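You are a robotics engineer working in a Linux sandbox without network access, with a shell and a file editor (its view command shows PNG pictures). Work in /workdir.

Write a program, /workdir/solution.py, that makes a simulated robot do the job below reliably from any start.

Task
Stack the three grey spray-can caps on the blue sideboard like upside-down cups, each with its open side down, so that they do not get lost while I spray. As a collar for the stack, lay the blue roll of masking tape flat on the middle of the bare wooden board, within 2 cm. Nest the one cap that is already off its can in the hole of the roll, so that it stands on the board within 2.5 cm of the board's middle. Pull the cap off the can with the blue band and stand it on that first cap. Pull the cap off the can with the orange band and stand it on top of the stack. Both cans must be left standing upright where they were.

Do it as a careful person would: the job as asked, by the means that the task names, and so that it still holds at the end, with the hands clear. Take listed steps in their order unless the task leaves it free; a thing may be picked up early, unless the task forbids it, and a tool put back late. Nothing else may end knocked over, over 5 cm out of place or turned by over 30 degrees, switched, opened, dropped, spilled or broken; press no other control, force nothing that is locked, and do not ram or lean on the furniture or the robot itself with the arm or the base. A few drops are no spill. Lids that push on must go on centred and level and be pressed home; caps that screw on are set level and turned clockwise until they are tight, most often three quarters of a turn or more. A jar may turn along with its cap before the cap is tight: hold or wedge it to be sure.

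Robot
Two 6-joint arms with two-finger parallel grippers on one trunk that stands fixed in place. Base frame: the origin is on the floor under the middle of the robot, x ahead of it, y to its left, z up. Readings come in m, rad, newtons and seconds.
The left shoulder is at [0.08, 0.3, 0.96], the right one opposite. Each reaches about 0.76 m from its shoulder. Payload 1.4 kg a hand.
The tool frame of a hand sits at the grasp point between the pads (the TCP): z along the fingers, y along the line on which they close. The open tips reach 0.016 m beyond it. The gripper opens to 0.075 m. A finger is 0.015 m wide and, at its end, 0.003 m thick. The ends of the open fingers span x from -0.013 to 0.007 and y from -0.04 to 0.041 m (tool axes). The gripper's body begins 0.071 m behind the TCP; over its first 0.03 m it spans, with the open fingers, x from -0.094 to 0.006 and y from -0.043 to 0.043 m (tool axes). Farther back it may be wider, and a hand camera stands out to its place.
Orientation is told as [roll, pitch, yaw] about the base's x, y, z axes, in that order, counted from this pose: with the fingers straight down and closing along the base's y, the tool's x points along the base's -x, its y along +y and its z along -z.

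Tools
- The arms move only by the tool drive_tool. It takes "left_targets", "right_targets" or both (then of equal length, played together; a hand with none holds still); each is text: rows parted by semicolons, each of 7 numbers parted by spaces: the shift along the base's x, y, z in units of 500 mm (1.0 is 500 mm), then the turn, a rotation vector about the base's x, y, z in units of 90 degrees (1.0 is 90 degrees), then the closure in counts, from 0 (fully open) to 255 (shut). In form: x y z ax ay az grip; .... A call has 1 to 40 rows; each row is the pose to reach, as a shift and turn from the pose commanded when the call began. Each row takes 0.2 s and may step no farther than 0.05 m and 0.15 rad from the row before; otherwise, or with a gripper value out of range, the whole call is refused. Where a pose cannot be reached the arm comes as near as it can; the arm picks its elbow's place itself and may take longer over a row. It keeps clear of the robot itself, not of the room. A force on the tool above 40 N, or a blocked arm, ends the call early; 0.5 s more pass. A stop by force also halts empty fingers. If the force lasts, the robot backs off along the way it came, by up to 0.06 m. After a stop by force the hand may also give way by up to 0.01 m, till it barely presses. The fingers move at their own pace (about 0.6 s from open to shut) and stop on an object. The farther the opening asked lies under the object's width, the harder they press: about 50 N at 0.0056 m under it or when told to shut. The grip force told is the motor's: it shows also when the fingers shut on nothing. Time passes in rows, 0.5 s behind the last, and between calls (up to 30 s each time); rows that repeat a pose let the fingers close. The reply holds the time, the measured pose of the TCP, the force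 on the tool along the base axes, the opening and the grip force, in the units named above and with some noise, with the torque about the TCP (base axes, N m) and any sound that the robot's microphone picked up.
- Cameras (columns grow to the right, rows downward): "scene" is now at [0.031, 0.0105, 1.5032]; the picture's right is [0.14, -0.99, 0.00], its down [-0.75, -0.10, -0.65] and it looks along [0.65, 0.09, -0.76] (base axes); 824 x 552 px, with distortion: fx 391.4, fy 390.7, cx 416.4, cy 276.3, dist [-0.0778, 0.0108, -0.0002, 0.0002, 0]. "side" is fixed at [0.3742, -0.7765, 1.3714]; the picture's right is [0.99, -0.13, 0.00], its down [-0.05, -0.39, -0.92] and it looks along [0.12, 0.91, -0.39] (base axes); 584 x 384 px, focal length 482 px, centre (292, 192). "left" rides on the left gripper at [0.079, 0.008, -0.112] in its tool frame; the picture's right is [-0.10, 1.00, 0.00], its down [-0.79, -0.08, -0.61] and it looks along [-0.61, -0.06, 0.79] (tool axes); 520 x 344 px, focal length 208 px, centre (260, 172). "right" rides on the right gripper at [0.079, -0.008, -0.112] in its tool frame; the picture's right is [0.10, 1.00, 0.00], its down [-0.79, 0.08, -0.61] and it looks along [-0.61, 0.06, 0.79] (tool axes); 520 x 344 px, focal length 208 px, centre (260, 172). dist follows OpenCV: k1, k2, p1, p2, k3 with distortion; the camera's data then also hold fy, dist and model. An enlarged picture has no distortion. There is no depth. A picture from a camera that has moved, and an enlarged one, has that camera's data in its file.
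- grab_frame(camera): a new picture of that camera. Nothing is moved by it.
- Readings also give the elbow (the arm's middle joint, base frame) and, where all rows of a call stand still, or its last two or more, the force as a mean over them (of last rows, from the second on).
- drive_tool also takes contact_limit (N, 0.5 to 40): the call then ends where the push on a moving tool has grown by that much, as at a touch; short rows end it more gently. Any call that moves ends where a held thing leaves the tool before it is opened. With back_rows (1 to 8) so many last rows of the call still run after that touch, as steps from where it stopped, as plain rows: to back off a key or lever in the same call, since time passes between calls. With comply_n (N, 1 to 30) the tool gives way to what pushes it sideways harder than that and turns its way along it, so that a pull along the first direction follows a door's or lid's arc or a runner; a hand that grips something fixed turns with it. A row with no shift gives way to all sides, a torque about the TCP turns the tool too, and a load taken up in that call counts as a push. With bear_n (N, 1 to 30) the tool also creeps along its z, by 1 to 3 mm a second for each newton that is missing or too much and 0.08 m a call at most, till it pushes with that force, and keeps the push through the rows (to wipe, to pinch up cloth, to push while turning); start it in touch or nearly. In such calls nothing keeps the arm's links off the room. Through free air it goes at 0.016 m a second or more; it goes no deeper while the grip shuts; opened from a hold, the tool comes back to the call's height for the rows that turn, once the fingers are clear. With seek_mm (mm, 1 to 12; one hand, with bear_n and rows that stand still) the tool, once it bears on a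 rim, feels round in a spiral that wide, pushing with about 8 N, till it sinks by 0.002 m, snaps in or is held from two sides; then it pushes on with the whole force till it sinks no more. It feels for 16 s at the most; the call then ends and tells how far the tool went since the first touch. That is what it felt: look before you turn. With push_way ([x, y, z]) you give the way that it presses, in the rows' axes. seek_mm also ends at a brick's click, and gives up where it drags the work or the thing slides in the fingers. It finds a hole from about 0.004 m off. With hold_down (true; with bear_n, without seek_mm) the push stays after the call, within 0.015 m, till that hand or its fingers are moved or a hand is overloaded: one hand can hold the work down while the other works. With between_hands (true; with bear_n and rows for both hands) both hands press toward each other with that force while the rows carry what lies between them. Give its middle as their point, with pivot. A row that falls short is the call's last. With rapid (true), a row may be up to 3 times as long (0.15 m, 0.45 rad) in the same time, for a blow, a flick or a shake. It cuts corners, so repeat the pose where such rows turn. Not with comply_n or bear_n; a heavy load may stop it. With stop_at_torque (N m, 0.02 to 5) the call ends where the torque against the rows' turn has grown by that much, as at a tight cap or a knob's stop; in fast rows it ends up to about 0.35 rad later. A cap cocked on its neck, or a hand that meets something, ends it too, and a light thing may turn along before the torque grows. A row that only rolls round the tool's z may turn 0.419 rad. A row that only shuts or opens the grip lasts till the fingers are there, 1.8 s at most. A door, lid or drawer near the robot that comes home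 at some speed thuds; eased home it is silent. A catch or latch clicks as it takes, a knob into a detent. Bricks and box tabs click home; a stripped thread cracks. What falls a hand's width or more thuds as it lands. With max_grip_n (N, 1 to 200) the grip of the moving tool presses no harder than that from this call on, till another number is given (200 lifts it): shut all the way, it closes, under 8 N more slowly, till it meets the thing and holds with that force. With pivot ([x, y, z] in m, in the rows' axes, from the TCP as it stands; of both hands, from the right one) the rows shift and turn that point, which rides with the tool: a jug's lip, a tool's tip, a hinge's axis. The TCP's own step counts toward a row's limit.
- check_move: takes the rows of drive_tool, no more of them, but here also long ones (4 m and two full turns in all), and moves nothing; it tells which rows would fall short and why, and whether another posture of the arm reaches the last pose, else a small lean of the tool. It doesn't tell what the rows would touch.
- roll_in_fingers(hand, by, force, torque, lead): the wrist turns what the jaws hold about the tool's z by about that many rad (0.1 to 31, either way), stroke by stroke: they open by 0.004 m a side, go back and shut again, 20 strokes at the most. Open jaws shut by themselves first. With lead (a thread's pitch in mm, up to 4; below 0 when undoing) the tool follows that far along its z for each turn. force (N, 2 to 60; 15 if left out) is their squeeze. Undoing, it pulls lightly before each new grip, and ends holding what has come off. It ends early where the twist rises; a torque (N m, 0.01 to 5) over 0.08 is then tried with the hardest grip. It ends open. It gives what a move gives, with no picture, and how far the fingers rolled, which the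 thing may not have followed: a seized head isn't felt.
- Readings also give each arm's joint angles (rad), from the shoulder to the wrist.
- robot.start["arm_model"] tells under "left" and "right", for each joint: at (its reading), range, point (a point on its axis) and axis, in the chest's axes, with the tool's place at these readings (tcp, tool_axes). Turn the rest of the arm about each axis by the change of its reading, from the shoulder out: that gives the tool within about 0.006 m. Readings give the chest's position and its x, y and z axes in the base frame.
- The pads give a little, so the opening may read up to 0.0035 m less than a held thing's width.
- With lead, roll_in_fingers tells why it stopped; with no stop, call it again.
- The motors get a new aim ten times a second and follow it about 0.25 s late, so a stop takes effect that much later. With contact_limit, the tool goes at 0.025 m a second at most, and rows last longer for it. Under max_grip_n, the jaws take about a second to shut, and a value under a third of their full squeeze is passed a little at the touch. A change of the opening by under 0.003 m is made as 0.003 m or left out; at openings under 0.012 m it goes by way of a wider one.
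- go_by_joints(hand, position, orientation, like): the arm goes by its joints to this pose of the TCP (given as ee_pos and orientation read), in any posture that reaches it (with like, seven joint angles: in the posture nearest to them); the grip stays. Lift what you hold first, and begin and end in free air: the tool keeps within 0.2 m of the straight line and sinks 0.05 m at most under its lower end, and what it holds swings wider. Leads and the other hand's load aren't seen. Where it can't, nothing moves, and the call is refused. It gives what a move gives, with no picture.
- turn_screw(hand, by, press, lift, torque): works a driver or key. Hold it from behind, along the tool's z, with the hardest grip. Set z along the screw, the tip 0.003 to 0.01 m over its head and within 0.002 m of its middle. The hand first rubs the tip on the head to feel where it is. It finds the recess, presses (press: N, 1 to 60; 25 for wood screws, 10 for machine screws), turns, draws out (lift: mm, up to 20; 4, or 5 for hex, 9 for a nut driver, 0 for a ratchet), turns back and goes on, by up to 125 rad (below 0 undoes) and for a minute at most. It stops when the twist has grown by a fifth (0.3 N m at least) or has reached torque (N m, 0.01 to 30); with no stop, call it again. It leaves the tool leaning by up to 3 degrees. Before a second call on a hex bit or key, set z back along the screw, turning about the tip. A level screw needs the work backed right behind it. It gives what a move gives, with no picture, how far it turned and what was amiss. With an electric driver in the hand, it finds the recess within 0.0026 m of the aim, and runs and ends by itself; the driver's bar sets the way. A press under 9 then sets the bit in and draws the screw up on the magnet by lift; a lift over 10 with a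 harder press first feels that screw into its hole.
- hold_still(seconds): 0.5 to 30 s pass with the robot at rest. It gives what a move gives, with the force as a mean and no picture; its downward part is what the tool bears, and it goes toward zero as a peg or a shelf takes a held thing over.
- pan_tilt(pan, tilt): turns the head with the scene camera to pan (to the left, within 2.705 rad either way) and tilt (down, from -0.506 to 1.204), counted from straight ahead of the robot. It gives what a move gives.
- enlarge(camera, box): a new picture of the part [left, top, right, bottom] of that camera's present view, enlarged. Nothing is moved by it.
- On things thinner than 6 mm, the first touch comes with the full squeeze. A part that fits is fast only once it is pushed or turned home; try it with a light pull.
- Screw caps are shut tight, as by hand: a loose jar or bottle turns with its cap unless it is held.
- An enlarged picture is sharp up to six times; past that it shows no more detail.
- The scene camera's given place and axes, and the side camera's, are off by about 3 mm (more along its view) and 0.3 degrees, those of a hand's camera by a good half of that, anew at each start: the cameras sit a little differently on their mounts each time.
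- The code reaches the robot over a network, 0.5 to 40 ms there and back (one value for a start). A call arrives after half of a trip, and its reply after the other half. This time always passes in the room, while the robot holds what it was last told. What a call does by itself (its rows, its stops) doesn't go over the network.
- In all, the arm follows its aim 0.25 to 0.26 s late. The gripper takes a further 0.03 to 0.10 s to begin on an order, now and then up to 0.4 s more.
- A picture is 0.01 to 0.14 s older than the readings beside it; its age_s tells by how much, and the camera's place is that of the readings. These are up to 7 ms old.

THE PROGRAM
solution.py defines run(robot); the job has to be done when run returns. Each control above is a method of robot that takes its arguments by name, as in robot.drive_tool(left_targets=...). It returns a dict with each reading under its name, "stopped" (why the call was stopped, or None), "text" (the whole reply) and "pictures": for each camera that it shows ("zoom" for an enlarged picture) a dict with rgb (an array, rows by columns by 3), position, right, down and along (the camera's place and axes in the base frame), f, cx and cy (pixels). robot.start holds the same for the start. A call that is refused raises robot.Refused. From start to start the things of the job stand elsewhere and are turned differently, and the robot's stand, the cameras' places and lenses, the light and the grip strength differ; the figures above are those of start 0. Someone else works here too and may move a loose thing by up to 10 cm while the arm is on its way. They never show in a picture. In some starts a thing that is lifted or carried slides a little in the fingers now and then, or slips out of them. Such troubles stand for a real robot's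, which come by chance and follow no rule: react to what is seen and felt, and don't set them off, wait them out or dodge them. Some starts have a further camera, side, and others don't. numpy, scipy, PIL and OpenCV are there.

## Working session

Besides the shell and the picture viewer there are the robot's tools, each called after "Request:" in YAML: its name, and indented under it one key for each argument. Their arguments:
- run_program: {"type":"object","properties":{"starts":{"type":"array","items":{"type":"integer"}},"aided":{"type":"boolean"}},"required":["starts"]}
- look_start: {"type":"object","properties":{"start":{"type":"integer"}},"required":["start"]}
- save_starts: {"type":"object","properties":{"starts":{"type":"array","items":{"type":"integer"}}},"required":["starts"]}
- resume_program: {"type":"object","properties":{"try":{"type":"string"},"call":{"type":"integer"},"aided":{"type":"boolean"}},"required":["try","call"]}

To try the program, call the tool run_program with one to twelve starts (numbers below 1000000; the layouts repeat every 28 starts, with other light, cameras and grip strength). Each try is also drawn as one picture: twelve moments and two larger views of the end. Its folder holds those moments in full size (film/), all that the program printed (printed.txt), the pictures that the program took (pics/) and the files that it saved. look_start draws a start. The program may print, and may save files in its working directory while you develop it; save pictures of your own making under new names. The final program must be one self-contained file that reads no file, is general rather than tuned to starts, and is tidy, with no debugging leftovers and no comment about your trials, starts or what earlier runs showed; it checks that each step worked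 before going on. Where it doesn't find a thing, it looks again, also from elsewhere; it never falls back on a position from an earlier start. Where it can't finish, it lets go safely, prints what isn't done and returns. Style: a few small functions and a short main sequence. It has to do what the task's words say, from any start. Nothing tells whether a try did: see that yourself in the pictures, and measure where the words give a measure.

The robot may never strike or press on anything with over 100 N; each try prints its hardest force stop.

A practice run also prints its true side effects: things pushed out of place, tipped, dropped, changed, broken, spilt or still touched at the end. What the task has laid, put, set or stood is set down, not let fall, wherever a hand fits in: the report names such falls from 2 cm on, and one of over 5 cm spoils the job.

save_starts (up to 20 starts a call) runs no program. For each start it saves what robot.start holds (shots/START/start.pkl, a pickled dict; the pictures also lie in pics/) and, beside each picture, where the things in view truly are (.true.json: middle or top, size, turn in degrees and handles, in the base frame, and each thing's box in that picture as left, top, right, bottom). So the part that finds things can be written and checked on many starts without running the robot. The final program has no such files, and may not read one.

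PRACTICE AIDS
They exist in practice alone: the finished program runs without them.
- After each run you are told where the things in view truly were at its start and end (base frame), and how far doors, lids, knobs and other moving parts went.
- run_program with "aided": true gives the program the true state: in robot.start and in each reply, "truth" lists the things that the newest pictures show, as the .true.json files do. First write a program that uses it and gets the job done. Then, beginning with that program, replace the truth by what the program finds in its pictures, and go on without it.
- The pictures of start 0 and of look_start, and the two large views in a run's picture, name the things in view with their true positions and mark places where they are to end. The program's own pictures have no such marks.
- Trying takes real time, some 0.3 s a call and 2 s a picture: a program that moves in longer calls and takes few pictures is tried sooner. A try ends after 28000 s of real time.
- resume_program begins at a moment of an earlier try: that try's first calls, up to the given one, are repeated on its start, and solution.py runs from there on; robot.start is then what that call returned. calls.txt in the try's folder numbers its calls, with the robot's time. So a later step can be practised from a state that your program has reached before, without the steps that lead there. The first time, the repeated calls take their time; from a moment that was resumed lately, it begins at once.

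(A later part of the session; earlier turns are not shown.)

```bash
cd /workdir && wc -l parts/*.py && cat build.sh && cat parts/a_geo.py parts/b_vision.py
```

```text
   98 parts/a_geo.py
  220 parts/b_vision.py
  230 parts/c_survey.py
  286 parts/d_arm.py
  126 parts/e_plan.py
  406 parts/f_job.py
 1366 total
#!/bin/bash
cd /workdir
python3 - <<'PY'
import glob
head='"""Stacks three spray-can caps in a roll of tape on the wooden board, with two soft arms guided by their cameras."""\n'
open('solution.py','w').write(head+'\n'.join(open(f).read().rstrip('\n')+'\n' for f in sorted(glob.glob('parts/*.py'))))
PY
python3 -c "import solution" && wc -l solution.py && awk 'length>120' solution.py | wc -l
from contextlib import suppress
from itertools import product

import cv2
import numpy as np
from scipy.spatial.transform import Rotation

UP = np.array([0.0, 0.0, 1.0])
TABLE = 0.80
CAP_R, CAP_H = 0.033, 0.0512
CAN_RIM, CAN_H = 0.1474, 0.179
TAPE_R, TAPE_H = 0.056, 0.025
BOARD_HALF, BOARD_H = np.array([0.095, 0.065]), 0.018
OPEN = 0.075


class Trouble(Exception):
    """A step did not go as planned."""


# ---------------------------------------------------------------- geometry

def norm(v):
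    return np.linalg.norm(v, axis=-1)


def unit(v):
    return v / np.maximum(norm(v), 1e-9)[..., None]


def dot(a, b):
    return (a * b).sum(-1, keepdims=True)


def flat(v):
    return v * np.array([1.0, 1.0, 0.0])


def clipped(v, most):
    return unit(v) * min(norm(v), most)


def turn(vector):
    return Rotation.from_rotvec(vector.reshape(-1, 3)).as_matrix().reshape(vector.shape + (3,))


def rotvec(matrix):
    return Rotation.from_matrix(matrix).as_rotvec()


def swing(a, b):
    """The least turn that takes the direction a to b."""
    axis = np.cross(a, b)
    return turn(unit(axis) * np.arctan2(norm(axis), a @ b))


def tool_axes(yaw, tilt):
    """Tool axes (columns): fingers close level, point along yaw, raised from straight down by tilt."""
    yaw, tilt = np.broadcast_arrays(yaw, tilt)
    c, s, ct, st = np.cos(yaw), np.sin(yaw), np.cos(tilt), np.sin(tilt)
    return np.stack([np.stack([-c * ct, -s * ct, -st], -1), np.stack([-s, c, 0 * c], -1),
                     np.stack([c * st, s * st, -ct], -1)], -1)


class Pose:
    """A place and three axes; the arrays may hold many poses."""

    def __init__(self, p=(0, 0, 0), R=np.eye(3)):
        self.p, self.R = np.asarray(p, float), R

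    def __mul__(self, other):
        return Pose(self.p + (self.R @ other.p[..., None])[..., 0], self.R @ other.R)

    def __add__(self, shift):
        return Pose(self.p + shift, self.R)

    def __getitem__(self, i):
        return Pose(self.p[i], self.R[i])

    def inverse(self):
        return Pose(-self.R.T @ self.p, self.R.T)

    def apply(self, points):
        return self.p[..., None, :] + points @ np.swapaxes(self.R, -1, -2)

    def toward(self, other, shares):
        shares = np.asarray(shares)[:, None]
        return Pose(self.p + shares * (other.p - self.p), turn(shares * rotvec(other.R @ self.R.T)) @ self.R)


def ring(radius, height, n=72):
    a = np.arange(n) * 2 * np.pi / n
    return np.c_[radius * np.cos(a), radius * np.sin(a), np.full(n, height)]


def lathe(profile):
    return np.vstack([ring(radius, height) for radius, height in profile])


# ---------------------------------------------------------------- seeing

class Shape:
    """A convex body over its foot, with circles round its side (belts) and on its top (crowns), or a set of wires.

    Only what lies between the heights shown counts; collar is where the roll lies round or under a cap."""

    def __init__(self, hull, belts=(), crowns=(), wires=(), shown=(-1, 1), collar=None):
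        self.hull, self.belts, self.crowns, self.wires = hull, belts, crowns, wires
        self.shown, self.collar = shown, collar
        self.radius, self.height = norm(hull[:, :2]).max(), hull[:, 2].max()
        self.middle = np.clip(shown, 0, self.height).mean() * UP

    def post(self, foot):
        """The body as an upright cylinder: x, y, radius and top."""
        return np.array([[*foot[:2], self.radius, foot[2] + self.height]])

    def hides(self, points, eye):
        """Which points lie in or behind the body, taken as a round post; all are counted from its foot."""
        rays = points - eye
        enter = np.maximum((self.height - eye[2]) / np.minimum(rays[:, 2:], -1e-6), 0)
        nearest = np.clip(-dot(flat(rays), eye) / dot(flat(rays), rays), enter, 1)
        return (enter[:, 0] < 1) & (norm(flat(eye + nearest * rays)) < self.radius + 0.002)


CAP_PROFILE = [(0.0327, 0)] + [(0.0276 + 0.0046 * np.cos(a), CAP_H - 0.0046 * (1 - np.sin(a)))
                               for a in np.radians([0, 30, 60, 90])]
CAP = Shape(lathe(CAP_PROFILE))
CAP_TOP = Shape(CAP.hull, shown=(0.012, 1))
CAN = Shape(lathe([(0.0325, 0)] + [(r, z + CAN_RIM) for r, z in CAP_PROFILE]), belts=[(0.0327, CAN_RIM)])
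BARE_CAN = Shape(lathe([(0.0325, 0), (0.0325, CAN_RIM), (0.008, CAN_H)]))
CAN_BODY = Shape(CAN.hull, shown=(-1, CAN_RIM - 0.004))
CAN_TOP = Shape(CAN.hull, CAN.belts, shown=(CAN_RIM - 0.01, 1))
BARE_TOP = Shape(lathe([(0.0325, 0), (0.0325, CAN_RIM)]), shown=(CAN_RIM - 0.05, 1))
CANS = (CAN, BARE_CAN)
TAPE = Shape(lathe([(TAPE_R, 0), (TAPE_R, TAPE_H)]), crowns=[(0.041, TAPE_H)])
BOARD = Shape(np.array([[*(BOARD_HALF * (x, y)), z] for x in (-1, 1) for y in (-1, 1) for z in (0, BOARD_H)]))
FINGER_EDGES = [[(-0.0371, 0, -0.03), (-0.0135, 0, 0.006)], [(0.0075, 0.0019, 0.013), (0.0075, 0.0053, -0.006)],
                [(0.0075, 0.0077, -0.016), (0.0075, 0.0178, -0.04)]]
FINGER_WIRES = [np.add(edge, [0, OPEN / 2, 0]) * [1, way, 1] for edge in FINGER_EDGES for way in (-1, 1)]
FINGERS = Shape(np.vstack(FINGER_WIRES), wires=FINGER_WIRES)


class View:
    """A picture with its camera; moved is a known correction of the camera's place."""

    def __init__(self, reply, moved=Pose()):
        picture, = reply["pictures"].values()
        axes = np.array([picture["right"], picture["down"], picture["along"]], float).T
        self.camera = moved * Pose(picture["position"], axes)
        self.f = np.array([picture["f"], picture.get("fy", picture["f"])])
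        self.centre = np.array([picture["cx"], picture["cy"]])
        self.dist = picture.get("dist", np.zeros(5))
        self.rgb = np.asarray(picture["rgb"])
        self.size = np.array(self.rgb.shape[1::-1])
        lab = cv2.cvtColor(self.rgb.astype(np.float32) / 255, cv2.COLOR_RGB2Lab)
        self.lab = cv2.GaussianBlur(lab * np.float32([1, 2, 2]), (0, 0), 1.0)
        self.screens = []

    def project(self, points):
        d = (points - self.camera.p) @ self.camera.R
        q = np.clip(d[..., :2] / np.maximum(d[..., 2:], 0.01), -4, 4)
        r2 = np.minimum(dot(q, q), 2.5)
        return q * (1 + self.dist[0] * r2 + self.dist[1] * r2 ** 2) * self.f + self.centre

    def read(self, image, pixels):
        """Values of an image of this view's size at any array of pixels."""
        at = (pixels - 0.5).astype(np.float32).reshape(-1, pixels.shape[-2], 2)
        values = np.concatenate([cv2.remap(image, at[i:i + 30000], None, cv2.INTER_LINEAR,
                                           borderMode=cv2.BORDER_REPLICATE) for i in range(0, len(at), 30000)])
        return values.reshape(pixels.shape[:-1] + image.shape[2:])

    def lightness(self, points):
        return np.median(self.read(self.lab, self.project(points))[:, 0])

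    def silhouette(self, points, grow=2):
        mask = np.zeros(self.rgb.shape[:2], np.uint8)
        cv2.fillConvexPoly(mask, cv2.convexHull(self.project(points).astype(np.int32)), 1)
        return cv2.dilate(mask, np.ones((2 * grow + 1,) * 2, np.uint8))

    def screen(self, corners, covers=lambda points: True):
        """Notes a convex body that hides what it overlaps in the picture."""
        mask = self.silhouette(corners)
        self.screens.append(lambda points: (self.read(mask, self.project(points)) > 0) & covers(points))

    def screen_by(self, shape, pose):
        """Notes an upright round thing, which hides what lies in it or behind it."""
        self.screens.append(lambda points: shape.hides(points - pose.p, self.camera.p - pose.p))

    def shows(self, points):
        pixels = self.project(points)
        seen = ((pixels > 4) & (pixels < self.size - 4)).all(-1)
        for hides in self.screens:
            seen &= ~hides(points)
        return seen

    def grain(self):
        """The direction of edges as cosine and sine of twice the angle; short where there is no edge."""
        gx, gy = (cv2.Sobel(self.lab, -1, *order) / 8 for order in ((1, 0), (0, 1)))
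        xx, yy, xy = (cv2.GaussianBlur((a * b).sum(2), (0, 0), 0.8) for a, b in ((gx, gx), (gy, gy), (gx, gy)))
        return np.dstack([xx - yy, 2 * xy]) / (xx + yy + 1.0)[..., None]


def resample(view, pose, loop, step):
    """Evenly spaced points on a closed line of a body, with the line's normals in the picture."""
    loop = np.vstack([loop, loop[:1]])
    pixels = view.project(pose.apply(loop))
    length = np.r_[0, np.cumsum(norm(np.diff(pixels, axis=0)) + 1e-9)]
    at = np.arange(step / 2, length[-1], step)
    i = np.searchsorted(length, at) - 1
    depth = np.maximum((pose.apply(loop) - view.camera.p) @ view.camera.R[:, 2], 0.01)
    a, b = (length[i + 1] - at) / depth[i], (at - length[i]) / depth[i + 1]
    points = (a[:, None] * loop[i] + b[:, None] * loop[i + 1]) / (a + b)[:, None]
    return points, unit(pixels[i + 1] - pixels[i])[:, ::-1] * [1, -1]


def outline(view, shape, pose, step=3):
    """The points of a body at which the view should show an edge, and the edge's normals."""
    eye = pose.inverse().apply(view.camera.p[None])[0]
    order = cv2.convexHull(view.project(pose.apply(shape.hull)).astype(np.float32), returnPoints=False)[:, 0]
    parts = [resample(view, pose, loop, step) for loop in shape.wires or [shape.hull[order]]]
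    parts += [resample(view, pose, ring(r, z), step) for r, z in shape.crowns if eye[2] > z + 0.01]
    for r, z in shape.belts:
        points, normals = resample(view, pose, ring(r, z), step)
        near = points[:, :2] @ eye[:2] > 1.5 * r * r
        parts.append((points[near], normals[near]))
    points, normals = (np.vstack(part) for part in zip(*parts))
    seen = view.shows(pose.apply(points)) & (points[:, 2] > shape.shown[0]) & (points[:, 2] < shape.shown[1])
    if shape.collar is None:
        return points[seen], normals[seen]
    seen &= ~TAPE.hides(points - shape.collar, eye - shape.collar)
    more, more_normals = outline(view, TAPE, pose * Pose(shape.collar), step)
    clear = ~shape.hides(more + shape.collar, eye)
    return np.vstack([points[seen], more[clear] + shape.collar]), np.vstack([normals[seen], more_normals[clear]])


def doubled(normals):
    return np.c_[normals[:, 0] ** 2 - normals[:, 1] ** 2, 2 * normals[:, 0] * normals[:, 1]]


def find_edges(view, pixels, normals, reach):
    """How far along each normal the best edge lies, and how strong it is."""
    s = np.arange(-reach - 1, reach + 1.01, 0.5)
    colours = view.read(view.lab, pixels[:, None] + s[:, None] * normals[:, None])
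    slope, s = norm(colours[:, 4:] - colours[:, :-4]), s[2:-2]
    peak = np.zeros_like(slope)
    peak[:, 1:-1] = (slope[:, 1:-1] >= slope[:, :-2]) & (slope[:, 1:-1] >= slope[:, 2:])
    worth = peak * slope / (slope + 4) * np.exp(-(s / reach) ** 2)
    k, i = np.clip(worth.argmax(1), 1, len(s) - 2), np.arange(len(pixels))
    a, b, c = slope[i, k - 1], slope[i, k], slope[i, k + 1]
    return s[k] + 0.25 * np.clip((a - c) / np.minimum(a - 2 * b + c, -1e-6), -2, 2), b * peak[i, k]


def nudge(shape, pose, change):
    """The pose after a shift and a turn about the body's middle."""
    R = turn(change[3:]) @ pose.R
    return Pose(pose.p + change[:3] + (pose.R - R) @ shape.middle, R)


def refine(view, shape, guess, doubt, shift):
    """Draws the shifted outline onto the nearest edges; doubt is how unsure each of the six freedoms is."""
    change = np.r_[shift, 0, 0, 0] / doubt
    for reach in (6, 5, 4, 3, 3, 2, 2):
        points, normals = outline(view, shape, nudge(shape, guess, change * doubt))
        if len(points) < 20:
            break

        def along_normals(x):
            return dot(view.project(nudge(shape, guess, x * doubt).apply(points)), normals)[:, 0]

        pixels = view.project(nudge(shape, guess, change * doubt).apply(points))
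        gaps, strength = find_edges(view, pixels, normals, reach)
        J = np.array([(along_normals(change + 0.01 * e) - along_normals(change)) / 0.01 for e in np.eye(6)]).T
        step = np.zeros(6)
        for _ in range(4):
            weight = strength ** 2 / (strength ** 2 + 6) / (1 + ((gaps - J @ step) / (reach / 4)) ** 2)
            step = np.linalg.solve(J.T @ (J * weight[:, None]) + np.eye(6), J.T @ (weight * gaps) - change)
        change += step
    return nudge(shape, guess, change * doubt)


def agreement(view, shape, pose, grain):
    """The share of the outline that lies on edges of the right direction."""
    points, normals = outline(view, shape, pose)
    if len(points) < 30:
        return 0.0
    pixels = view.project(pose.apply(points))
    gaps, strength = find_edges(view, pixels, normals, 3)
    parallel = dot(view.read(grain, pixels), doubled(normals))[:, 0]
    return np.mean((abs(gaps) < 1.2) & (strength > 1.5) & (parallel > 0.25))


def fit(view, shape, guess, doubt, shifts=np.zeros((1, 3))):
    """The pose of a body near a guess and how well it agrees with the picture; shifts are tried first."""
    grain = view.grain()
    points, normals = outline(view, shape, guess, step=6)
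    if len(points) < 15:
        return guess, 0.0
    points = guess.apply(points).astype(np.float32)
    score = np.concatenate([(view.read(grain, view.project(points + some[:, None])) * doubled(normals)).sum((1, 2))
                            for some in np.array_split(shifts, len(shifts) // 3000 + 1)])
    score = score / len(points) - 2 * norm(shifts)
    found = []
    for _ in range(4):
        shift = shifts[score.argmax()]
        score[norm(shifts - shift) < 0.006] = -np.inf
        pose = refine(view, shape, guess, np.array(doubt), shift)
        found.append((pose, agreement(view, shape, pose, grain)))
        if found[-1][1] > 0.85 or np.isinf(score).all():
            break
    return max(found, key=lambda result: result[1])


def lattice(axes, spans, steps):
    """Shifts within a span each way along the given axes."""
    grid = np.meshgrid(*[np.arange(-round(span / step), round(span / step) + 1) * step
                         for span, step in zip(spans, steps)])
    return np.stack(grid, -1).reshape(-1, len(spans)) @ np.array(axes, float)
```

```bash
cd /workdir && cat parts/c_survey.py parts/d_arm.py
```

```text
# ---------------------------------------------------------------- finding the things

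# Colours as log(red / green) and log(blue / green) beyond those of the sideboard's top, and their spread.
COLOURS = {"top": (0, 0, 0.07), "grey": (0.18, -0.05, 0.06), "wood": (0.34, -0.36, 0.1),
           "blue": (-0.17, 0.45, 0.2), "orange": (0.75, -0.9, 0.3)}
ALONG_TOP = [[1, 0, 0], [0, 1, 0]]
SLIDING = [0.01, 0.01, 0.001, 1e-6, 1e-6, 1e-6]
TURNING = [0.01, 0.01, 0.001, 1e-6, 1e-6, 0.15]
FREE = [0.02, 0.02, 0.02, 0.06, 0.06, 0.06]
UNTURNED = [0.02, 0.02, 0.02, 1e-6, 1e-6, 1e-6]


def colour_maps(view):
    log = np.log(cv2.GaussianBlur(view.rgb.astype(np.float32), (0, 0), 0.7) + 4)
    tone = np.dstack([log[..., 0] - log[..., 1], log[..., 2] - log[..., 1], log[..., 1]])
    middle = lattice(ALONG_TOP, [0.12, 0.3], [0.01, 0.01]) + [0.55, 0, TABLE]
    tone -= np.median(view.read(tone, view.project(middle)), 0)
    maps = {name: np.exp(-0.5 * (norm(tone[..., :2] - np.float32([a, b])) / spread) ** 2)
            for name, (a, b, spread) in COLOURS.items()}
    maps["grey"] *= tone[..., 2] > -0.55
    maps["vivid"] = np.float32(abs(tone[..., 0] - COLOURS["grey"][0]) > 0.45)
    return maps


def front(radius, heights):
    """Points on the side of a round thing that faces the robot."""
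    return np.vstack([ring(radius, z, 12)[4:9] for z in heights])


def rectangle(half, height):
    share = np.linspace(-1, 1, 5)
    return np.array([[*(half * corner), height] for s in share for corner in ((s, 1), (s, -1), (1, s), (-1, s))])


def probes_for(name):
    """Where a thing shows a colour, and where it does not: (points, colour, shown)."""
    if name == "board":
        return [(rectangle(BOARD_HALF - 0.008, BOARD_H), "wood", True),
                (rectangle(BOARD_HALF + 0.025, BOARD_H), "wood", False)]
    if name == "tape":
        return [(ring(0.049, TAPE_H, 16), "blue", True), (ring(0.025, TAPE_H, 8), "blue", False),
                (ring(0.08, TAPE_H, 12), "blue", False)]
    if name == "cap":
        return [(np.vstack([ring(0.024, CAP_H, 8), front(CAP_R, [0.012, 0.03])]), "grey", True),
                (ring(0.065, CAP_H / 2, 12), "grey", False)]
    return [(front(CAP_R, [CAN_RIM - 0.006]), name, True), (front(CAP_R, [CAN_RIM + 0.012]), name, False),
            (front(0.028, [0.01, 0.05, 0.09]), "top", False), (front(0.05, [0]), "top", True)]


class World:
    """What the head camera has shown of the things on the sideboard."""

    def __init__(self, robot):
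        self.robot = robot
        self.board = self.tape = self.front = None
        self.cans, self.capped, self.stack, self.loose, self.clutter = {}, {}, [], [], []
        self.homes, self.lay_bys, self.has_bearings, self.attempt = {}, {}, False, 0

    def glance(self):
        """A new picture of the whole top."""
        pan, tilt = [(0, 0.9), (0.25, 0.8), (-0.25, 1.0)][self.attempt % 3]
        self.robot.pan_tilt(pan=pan, tilt=tilt)
        self.view = View(self.robot.grab_frame(camera="scene"))
        self.maps = colour_maps(self.view)
        self.unexplained = (self.maps["top"] < 0.1).astype(np.uint8)

    def close_up(self, shape, pose):
        pixels = self.view.project(pose.apply(shape.hull))
        width = min(max(1.5 * np.ptp(pixels[:, 0]), 2.2 * np.ptp(pixels[:, 1]), 190), self.view.size[0])
        half = np.array([width / 2, width / 3])
        middle = np.clip((pixels.min(0) + pixels.max(0)) / 2, half, self.view.size - half)
        return View(self.robot.enlarge(camera="scene", box=[int(v) for v in np.r_[middle - half, middle + half]]))

    def ground(self, places):
        """The given places, set on the sideboard or on the board."""
        places = flat(places) + TABLE * UP
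        if self.board is not None:
            on_board = (abs((places - self.board.p) @ self.board.R)[..., :2] < BOARD_HALF).all(-1)
            places = places + on_board[..., None] * BOARD_H * UP
        return places

    def candidates(self, name, count=4):
        """The poses at which the picture's colours suit a thing best."""
        step, yaws = (0.01, np.arange(0, np.pi, 0.13)) if name == "board" else (0.005, [0])
        places = lattice(ALONG_TOP, [0.26, 0.55], [step, step]) + [0.55, 0, TABLE]
        places = places if name == "board" else self.ground(places)
        score = np.ones((len(places), len(yaws)))
        for i, yaw in enumerate(yaws):
            for points, colour, shown in probes_for(name):
                pixels = self.view.project(places[:, None] + points @ turn(yaw * UP).T)
                share = self.view.read(self.maps[colour], pixels).mean(1)
                score[:, i] *= share if shown else 1 - share
        for _ in range(count):
            i, j = np.unravel_index(score.argmax(), score.shape)
            if score[i, j] < 0.12:
                return
            score[norm(places - places[i]) < 0.04] = 0
            yield Pose(places[i], turn(yaws[j] * UP))

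    def can_shape(self, name):
        return CAN if self.capped[name] else BARE_CAN

    def bodies(self):
        known = [(TAPE, self.tape)] if self.tape else []
        known += [(self.can_shape(name), can) for name, can in self.cans.items()]
        return known + [(CAP, cap) for cap in self.stack + self.loose]

    def remove(self, thing):
        """Notes that a hand has taken up the roll or a cap."""
        self.stack, self.loose = ([cap for cap in caps if cap is not thing] for caps in (self.stack, self.loose))
        self.tape = None if thing is self.tape else self.tape

    def screen(self, view, shape, pose):
        """Leaves out of a view what other things hide of a thing."""
        for other, place in self.bodies():
            apart = shape is BOARD or norm(flat(place.p - pose.p)) > 0.025
            if apart or (shape.collar is None and (shape is TAPE) != (other is TAPE)):
                view.screen_by(other, place)

    def measure(self, shape, guess, doubt=SLIDING, view=None):
        """Fits a thing of known height in an enlarged picture."""
        view = view or self.close_up(shape, guess)
        view.screens = []
        self.screen(view, shape, guess)
        pose, match = fit(view, shape, guess, doubt, lattice(ALONG_TOP, [0.026, 0.02], [0.001, 0.001]))
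        ray = pose.p + shape.middle - view.camera.p
        return pose + ray * (guess.p[2] - pose.p[2]) / ray[2], match

    def erase(self, shape, pose):
        """Takes the colours of a thing that is accounted for out of the search."""
        rest = 1 - self.view.silhouette(pose.apply(shape.hull))
        for colour in ("grey", "blue", "orange"):
            self.maps[colour] *= rest
        self.unexplained &= rest

    def find_board(self):
        for guess in [self.board] * bool(self.board) + list(self.candidates("board")):
            view, fits = self.close_up(BOARD, guess), []
            for yaw in (0, 0.07, -0.07, 0.14, -0.14):
                fits.append(self.measure(BOARD, guess * Pose(R=turn(yaw * UP)), TURNING, view))
                if fits[-1][1] > 0.8:
                    break
            board, match = max(fits, key=lambda result: result[1])
            if match > 0.6:
                self.board = board
                return
        raise Trouble("the board was not found")

    def find(self, name, shape):
        for guess in self.candidates(name):
            pose, match = self.measure(shape, guess)
            if match > 0.55:
                return pose
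        raise Trouble(f"the {name} was not found")

    def find_can(self, name):
        self.cans.pop(name, None)
        for guess in self.candidates(name):
            view = self.close_up(CAN, guess)
            can, match = self.measure(CAN_BODY, guess, view=view)
            if match > 0.5:
                cap, match = self.measure(CAP, can + CAN_RIM * UP, view=view)
                self.capped[name] = match > 0.6
                self.cans[name] = cap + -CAN_RIM * UP if self.capped[name] else can
                return self.erase(self.can_shape(name), can)
        raise Trouble(f"the can with the {name} band was not found")

    def find_stack(self):
        """The caps that stand in the roll, from the lowest up; only the top cap shows its whole outline."""
        self.stack, best = [], 0
        view = self.close_up(CAN, self.tape)
        tops = [self.measure(CAP_TOP, self.tape + level * CAP_H * UP, view=view) for level in range(3)]
        for level, (top, match) in enumerate(tops):
            grey = self.view.read(self.maps["grey"], self.view.project(top.apply(ring(0.015, CAP_H, 12)))).mean()
            centred = norm(flat(top.p - self.tape.p)) < 0.012 + 0.008 * level
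            if centred and grey > 0.15 and match > max(0.42 if level else 0.72, best - 0.1):
                self.stack, best = [top + below * CAP_H * UP for below in range(-level, 1)], match
        for cap in self.stack:
            self.erase(CAP, cap)

    def missing_caps(self):
        return 3 - len(self.stack) - len(self.loose) - sum(self.capped.values())

    def find_loose(self):
        """The caps that are neither stacked nor on a can; their greys darken in the order of the stack."""
        self.loose = []
        with suppress(Trouble):
            while self.missing_caps() > 0:
                self.loose.append(self.find("cap", CAP))
                self.erase(CAP, self.loose[-1])
        self.loose.sort(key=lambda cap: -self.view.lightness(cap.apply(ring(0.015, CAP_H, 12))))

    def find_clutter(self):
        """Posts for whatever else is there: coloured things as high as the picture allows, plain patches flat."""
        self.front = min(thing.p[0] for thing in [self.tape, *self.loose, *self.cans.values()])
        places = lattice(ALONG_TOP, [0.24, 0.54], [0.03, 0.03]) + [0.54, 0, TABLE]
        places = places[(places[:, 0] > self.front - 0.03) & (places[:, 0] < self.board.p[0])]
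        column = np.arange(0.005, 0.17, 0.015)[:, None] * UP
        solid = cv2.morphologyEx(self.unexplained, cv2.MORPH_OPEN, np.ones((5, 5), np.uint8))
        pixels = self.view.project(places[:, None] + column)
        filled = np.cumprod(self.view.read(solid, pixels), 1)
        vivid = (filled * self.view.read(self.maps["vivid"], pixels)).max(1) > 0.5
        heights = np.where(vivid, 0.015 * filled.sum(1), 0.02 * filled[:, 0])
        self.clutter = [(*place[:2], 0.02, TABLE + height) for place, height in zip(places, heights) if height > 0]

    def survey(self):
        self.glance()
        self.find_board()
        self.tape = self.find("tape", TAPE)
        self.find_stack()
        self.erase(TAPE, self.tape)
        for name in ("orange", "blue"):
            self.find_can(name)
        self.find_loose()
        self.erase(BOARD, self.board)
        if not self.clutter and not self.missing_caps():
            self.find_clutter()

    def is_bare(self, places, radius):
        """Whether the head camera has shown nothing but the sideboard's top round these places."""
        return self.view.read(self.maps["top"], self.view.project(places[:, None] + ring(radius, 0, 16))).min(1) > 0.1

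    def posts(self, without=()):
        """All things as upright cylinders (x, y, radius, top), but for those that stand at the given poses."""
        posts = [shape.post(pose.p)[0] for shape, pose in self.bodies()
                 if not any(norm(pose.p - other.p) < 1e-6 for other in without)]
        tiles = self.board.apply(lattice(ALONG_TOP, [0.06, 0.03], [0.06, 0.03]))
        return np.array(posts + [(*tile[:2], 0.042, TABLE + BOARD_H) for tile in tiles] + self.clutter)


# ---------------------------------------------------------------- the arms

UPPER_ARM, FOREARM = 0.264, 0.2522
LINK_RADII = [0.045, 0.045, 0.05, 0.038, 0.034, 0.035, 0.036, 0.038, 0.04, 0.042]
FINGER = [(-0.006, 0.012, -0.059, 0.016), (-0.032, 0.012, -0.059, 0.016), (-0.058, 0.012, -0.059, 0.016),
          (-0.082, 0.012, -0.06, 0.016), (-0.003, 0.008, -0.032, 0.012), (-0.028, 0.008, -0.034, 0.012),
          (-0.001, 0.003, -0.01, 0.009), (-0.017, 0.003, -0.01, 0.009), (-0.002, 0, 0.008, 0.009)]
FLIP = np.diag([-1.0, 1, -1])
JOINT_DOUBT = np.array([0.015, 0.035, 0.035, 0.04, 0.04, 0.04])


def shoulder_axis(side):
    return np.array([0.06, 0.3 * side, 0.96])


def hand_balls(side, opening):
    """Balls (x, y, z, radius) in tool axes that cover, first, the camera, then the wrist and, last, the fingers."""
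    balls = [(0.086, 0.009 * side, -0.122, 0.016), (-0.1, 0, -0.165, 0.04)]
    balls += [(x, 0.1 * x * side, -0.127, 0.008) for x in (0.008, 0.032, 0.056)]
    balls += [(-0.044, 0, z, 0.032) for z in (-0.115, -0.145, -0.175, -0.205)]
    balls += [(x, y, -0.085, 0.02) for x in (-0.012, -0.044, -0.076) for y in (-0.03, 0, 0.03)]
    return np.array(balls + [(x, way * (opening / 2 + y), z, r) for way in (-1, 1) for x, y, z, r in FINGER])


class Posture:
    """An arm at tool poses: its joints' angles, a point on each axis, these axes, and the reach that is left (m)."""

    def __init__(self, side, tool):
        x, y, z = (tool.R[..., i] for i in range(3))
        cross = tool.p - 0.0445 * x - 0.1655 * z
        out = unit(flat(cross - shoulder_axis(side)))
        across = np.cross(UP, out)
        link = unit(z - dot(z, across) * across)
        swivel = np.cross(across, link)
        shoulder, wrist = shoulder_axis(side) + 0.02 * out, cross - 0.0746 * link
        span = norm(wrist - shoulder)[..., None]

        def lean(v):
            return np.arctan2(dot(v, out), v[..., 2:])

        def corner(a, b, opposite):
            return np.arccos(np.clip((a ** 2 + b ** 2 - opposite ** 2) / (2 * a * b), -1, 1))

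        rise = lean(wrist - shoulder) - corner(span, UPPER_ARM, FOREARM)
        bend = np.pi + 0.24 - corner(UPPER_ARM, FOREARM, span)
        pitch = lean(link) % (2 * np.pi) - rise - bend
        aside, roll = -np.arcsin(dot(z, across)), -np.arctan2(dot(swivel, y), dot(swivel, x))
        elbow = shoulder + UPPER_ARM * (np.sin(rise) * out + np.cos(rise) * UP)
        spare = [1.536 + rise, 3.054 - bend, 1.536 - abs(pitch), 1.53 - abs(aside), 2.06 - abs(roll)]
        self.angles = np.concatenate([np.arctan2(out[..., 1:2], out[..., :1]), rise, bend, pitch, aside, roll], -1)
        self.points = np.stack([shoulder - 0.02 * out, shoulder, elbow, wrist, cross, cross], -2)
        self.axes = np.stack([UP + 0 * z, across, across, across, swivel, z], -2)
        self.slack = np.minimum(UPPER_ARM + FOREARM - span, 0.1 * np.minimum.reduce(spare))[..., 0]


def gap_to_posts(centres, radii, posts):
    centres, posts = centres.astype(np.float32)[..., None], posts.astype(np.float32).T
    aside = np.hypot(centres[..., 0, :] - posts[0], centres[..., 1, :] - posts[1]) - posts[2]
    above = centres[..., 2, :] - posts[3]
    gap = np.hypot(np.maximum(aside, 0), np.maximum(above, 0)) + np.minimum(np.maximum(aside, above), 0)
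    return (gap.min(-1) - radii).min(-1)


def gap_to_balls(centres, radii, others, other_radii):
    squares = dot(centres, centres) + dot(others, others).T - 2 * centres @ others.T
    return ((np.sqrt(np.maximum(squares, 0)) - other_radii).min(-1) - radii).min(-1)


class Arm:
    """One arm. Its true pose is its reading, corrected by its joints' offsets and by its camera's last sight."""

    def __init__(self, robot, world, name):
        self.robot, self.world, self.name, self.side = robot, world, name, 1 if name == "left" else -1
        self.other = None
        self.note(robot.start)
        self.forget()
        self.command, self.width, self.mount = self.reading, OPEN, np.zeros(3)
        self.held = self.held_at = self.way = None

    def forget(self):
        self.offsets, self.certainty, self.correction = np.zeros(6), np.diag(JOINT_DOUBT ** -2), Pose()

    def note(self, reply):
        R = Rotation.from_euler("xyz", reply[self.name + "_orientation"]).as_matrix() @ FLIP
        self.reading, self.opening = Pose(reply[self.name + "_ee_pos"], R), reply[self.name + "_opening"]
        self.joints, self.steered = reply[self.name + "_joint angles"], np.zeros((2, 6))

    def bent(self, tool, offsets):
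        """The tool pose after small turns of the joints."""
        arm = Posture(self.side, tool)
        turns = offsets[:, None] * arm.axes
        return Pose(tool.p + np.cross(turns, tool.p[..., None, :] - arm.points).sum(-2), turn(turns.sum(-2)) @ tool.R)

    @property
    def pose(self):
        return self.bent(self.reading, self.offsets) * self.correction

    def read_as(self, tool):
        """The reading at which the tool truly has this pose."""
        return self.bent(tool * self.correction.inverse(), -self.offsets)

    def balls(self, tool):
        """Balls that cover the arm at the given tool poses, and the reach that is left there."""
        arm = Posture(self.side, self.read_as(tool))
        shoulder, elbow, wrist = (arm.points[..., i:i + 1, :] for i in (1, 2, 3))
        hand = hand_balls(self.side, self.width if self.held is None else self.opening)
        centres = [shoulder + np.c_[[0.53, 0.76, 1]] * (elbow - shoulder),
                   wrist + np.c_[0:0.95:7j] * (elbow - wrist), tool.apply(hand[:, :3])]
        off_trunk = (centres[2][..., 0, ::2] - [0.17, 0.98]).max(-1)
        return np.concatenate(centres, -2), np.r_[LINK_RADII, hand[:, 3]], np.minimum(arm.slack, off_trunk)

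    def rows_to(self, commands, step):
        rows = [self.command]
        for command in commands:
            way = max(norm(command.p - rows[-1].p), norm(rotvec(command.R @ rows[-1].R.T)) / 4)
            count = max(int(np.ceil(way / step)), 1)
            rows += list(rows[-1].toward(command, np.arange(1, count + 1) / count))
        return rows[1:]

    def row_text(self, row):
        numbers = np.r_[(row.p - self.command.p) / 0.5, rotvec(row.R @ self.command.R.T) / (np.pi / 2)]
        return " ".join(f"{v:.5f}" for v in numbers) + f" {round(255 * (1 - self.width / OPEN))}"

    def follow(self, poses, step=0.03):
        """Moves the tool through the given true poses; the lead that bears a can grows with the reach."""
        lead = self.reading.inverse() * self.command if self.held in CANS else Pose()
        reach = [norm(flat(pose.p - shoulder_axis(self.side))) for pose in [self.pose, *poses]]
        leads = Pose().toward(lead, np.divide(reach[1:], reach[0]))
        drive({self: self.rows_to([self.read_as(pose) * lead for pose, lead in zip(poses, leads)], step)})
        if norm(self.miss(poses[-1])[0]) > 0.04:
            self.give_up()

    def give_up(self):
        """Takes the command back to where the arm has got to."""
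        here, angles = self.reading, Rotation.from_matrix(self.reading.R @ FLIP).as_euler("xyz")
        try:
            self.note(self.robot.go_by_joints(hand=self.name, position=here.p.tolist(), orientation=angles.tolist(),
                                              like=list(self.joints)))
            self.command = here
        except self.robot.Refused:
            drive({self: self.rows_to([here], 0.02)})
        raise Trouble(f"the {self.name} arm did not get there")

    def shift(self, by, twist=np.zeros(3)):
        drive({self: self.rows_to([Pose(self.command.p + by, turn(twist) @ self.command.R)], 0.012)})

    def steer(self, by, twist):
        """Leads the command on by the least turns of the joints; a joint that has stuck is led further."""
        arm, (angles, asked) = Posture(self.side, self.reading), self.steered
        effect = np.c_[np.cross(arm.axes, self.reading.p - arm.points) / 0.001, arm.axes / 0.015]
        turns = np.linalg.solve(effect @ effect.T + np.eye(6) / 0.02 ** 2, effect @ np.r_[by / 0.001, twist / 0.015])
        stuck = ((arm.angles - angles) * asked < 0.3 * asked ** 2) & (asked * turns > 0)
        drive({self: self.rows_to([self.bent(self.command, turns + stuck * np.clip(2 * turns, -0.004, 0.004))], 0.02)})
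        self.steered = arm.angles, turns

    def miss(self, pose):
        """The shift and the turn that are still wanting to a pose."""
        return pose.p - self.pose.p, rotvec(pose.R @ self.pose.R.T)

    def settle(self, pose, tolerance):
        """Goes to a pose and leads the command on until the soft joints have followed."""
        for count in range(12):
            miss, twist = self.miss(pose)
            if norm(miss) < tolerance and norm(twist) < 0.025:
                return
            if norm(self.command.p - self.reading.p) > 0.04:
                break
            (self.shift if count == 0 and norm(miss) > 0.014 else self.steer)(miss, twist)
        if norm(self.miss(pose)[0]) > 0.008:
            self.give_up()

    def touch_down(self, pose, seen=False):
        """Sinks to a pose; unless the ground there was seen, it goes on until the load stands by itself."""
        stalled, start, rest = 0, self.pose.p[2], None
        for _ in range(60):
            before, (miss, twist) = self.pose.p[2], self.miss(pose)
            if seen and -miss[2] < 0.002:
                return
            self.steer(flat(miss) - (0.002 if seen and -miss[2] < 0.007 else 0.003) * UP, twist)
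            stalled = stalled + 1 if before - self.pose.p[2] < 0.0007 else 0
            push = self.reading.p[2] - self.command.p[2]
            if not (stalled and rest):
                rest = self.command if push > 0 else None
            near = -miss[2] < (0.004 if start - before > 0.003 else 0.001)
            if rest and stalled >= 2 and (near or push > 0.02):
                return drive({self: self.rows_to([rest], 0.012)})
        raise Trouble(f"the {self.name} hand found nothing to stand its load on")

    def grip(self, width, force=200):
        self.width = width
        drive({self: [self.command]}, max_grip_n=force)

    def calibrate(self):
        """Finds how the camera sits on its mount from where it shows the open fingers."""
        view = View(self.robot.grab_frame(camera=self.name), self.reading.inverse())
        seen, match = fit(view, FINGERS, Pose(), [0.003] * 3 + [1e-6] * 3,
                          lattice(np.eye(3), [0.005] * 3, [0.001] * 3))
        if match > 0.7:
            self.mount = -seen.p

    def view(self):
        view = View(self.robot.grab_frame(camera=self.name), self.pose * Pose(self.mount) * self.reading.inverse())
        tool, half = self.pose, self.opening / 2
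        view.screen(tool.apply(np.array(list(product((-0.094, 0.01), (-0.05, 0.05), (-0.06, -0.1))))))
        for way in (-1, 1):
            finger = [(0.01, 0, 0.017), (-0.01, 0, 0.017), (0.01, 0.005, 0.017), (0.011, 0, -0.07),
                      (-0.06, 0, -0.06), (0.011, 0.028, -0.07), (0.011, 0.028, -0.05), (-0.06, 0.028, -0.06)]
            view.screen(tool.apply((np.array(finger) + [0, half, 0]) * [1, way, 1]),
                        lambda points, way=way: way * (points - tool.p) @ tool.R[:, 1] > half + 0.002)
        return view

    def spot(self, view, shape, guess, span, doubt=FREE):
        ray = unit(guess.p + shape.middle - view.camera.p)
        across = unit(np.cross(ray, view.camera.R[:, 1]))
        grain = 0.009 * norm(guess.p + shape.middle - view.camera.p)
        shifts = lattice([across, np.cross(ray, across), ray], [span, span, 0.8 * span], [grain, grain, 4 * grain])
        return fit(view, shape, guess, doubt, shifts)

    def look_at(self, shape, pose, span):
        """Where a standing thing seems to be from this hand; a can shows too little of itself to tell its lean."""
        view = self.view()
        self.world.screen(view, shape, pose)
        if self.held:
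            view.screen((self.pose * self.held_at).apply(self.held.hull))
        tall = shape.height > 2 * CAP_H
        seen, match = self.spot(view, shape, pose, span, UNTURNED if tall else FREE)
        if match < 0.55:
            match = fit(view, shape, seen, FREE)[1]
        if match < 0.55 or norm(seen.p - pose.p) > 1.5 * span or (tall and abs(seen.p - pose.p)[2] > 0.013):
            raise Trouble(f"the {self.name} hand does not see the thing where it was")
        return seen

    def learn(self, shape, pose):
        """Improves the joints' offsets by a look at a thing that stands at a known place."""
        seen = self.look_at(shape, pose, 0.045)
        arm = Posture(self.side, self.reading)
        noise = np.array([0.004, 0.004, 0.004, 0.017, 0.017])
        effect = np.c_[np.cross(arm.axes, seen.p - arm.points), np.cross(arm.axes, UP)[:, :2]] / noise
        self.certainty += effect @ effect.T
        self.offsets += np.linalg.solve(self.certainty, effect @ (np.r_[pose.p - seen.p, -seen.R[:2, 2]] / noise))

    def sight(self, shape, pose, span=0.012):
        """Corrects the arm's pose by a thing that stands at a known place; returns how far the tool was off."""
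        seen, before = self.look_at(shape, pose, span), self.pose
        true = Pose(pose.p, swing(seen.R[:, 2], pose.R[:, 2])) * Pose(-seen.p) * before
        self.correction = self.correction * before.inverse() * true
        return norm(true.p - before.p)

    def check_hold(self):
        """Measures how the held cap or roll lies in the fingers."""
        shape = self.held
        if shape is CAP:
            across, squeeze = self.held_at.R[1], min(self.opening + 0.0004 - 2 * CAP_R, 0) / (2 * CAP_R)
            shape = Shape(CAP.hull + squeeze * dot(CAP.hull, across) * across)
        view, fits = self.view(), []
        for pivot in (0, 0.25, -0.25, 0.5, -0.5):
            fits.append(self.spot(view, shape, self.pose * Pose(R=turn(np.array([0, pivot, 0]))) * self.held_at, 0.012))
            if fits[-1][1] > 0.65:
                break
        seen, match = max(fits, key=lambda result: result[1])
        if match < 0.55:
            raise Trouble(f"the {self.name} hand does not see what it holds")
        self.held_at = self.pose.inverse() * seen


def drive(moves, **options):
    """Plays rows of commanded poses for one arm or both."""
    arm = next(iter(moves))
    count = max(map(len, moves.values()))
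    for first in range(0, count, 40):
        rows = {one: (rows + rows[-1:] * count)[first:min(first + 40, count)] for one, rows in moves.items()}
        reply = arm.robot.drive_tool(**{one.name + "_targets": "; ".join(map(one.row_text, rows[one])) for one in rows},
                                     **options)
        leads = {one: one.reading.inverse() * one.command for one in rows}
        short = "out of reach" in reply["text"]
        for one in (arm, arm.other):
            one.note(reply)
            if "commanded pose is now the measured" in reply["text"]:
                one.command = one.reading
            elif one in rows:
                one.command = one.reading * leads[one] if short or reply["stopped"] else rows[one][-1]
        if reply["stopped"]:
            raise Trouble(reply["stopped"])
        if short:
            return
```

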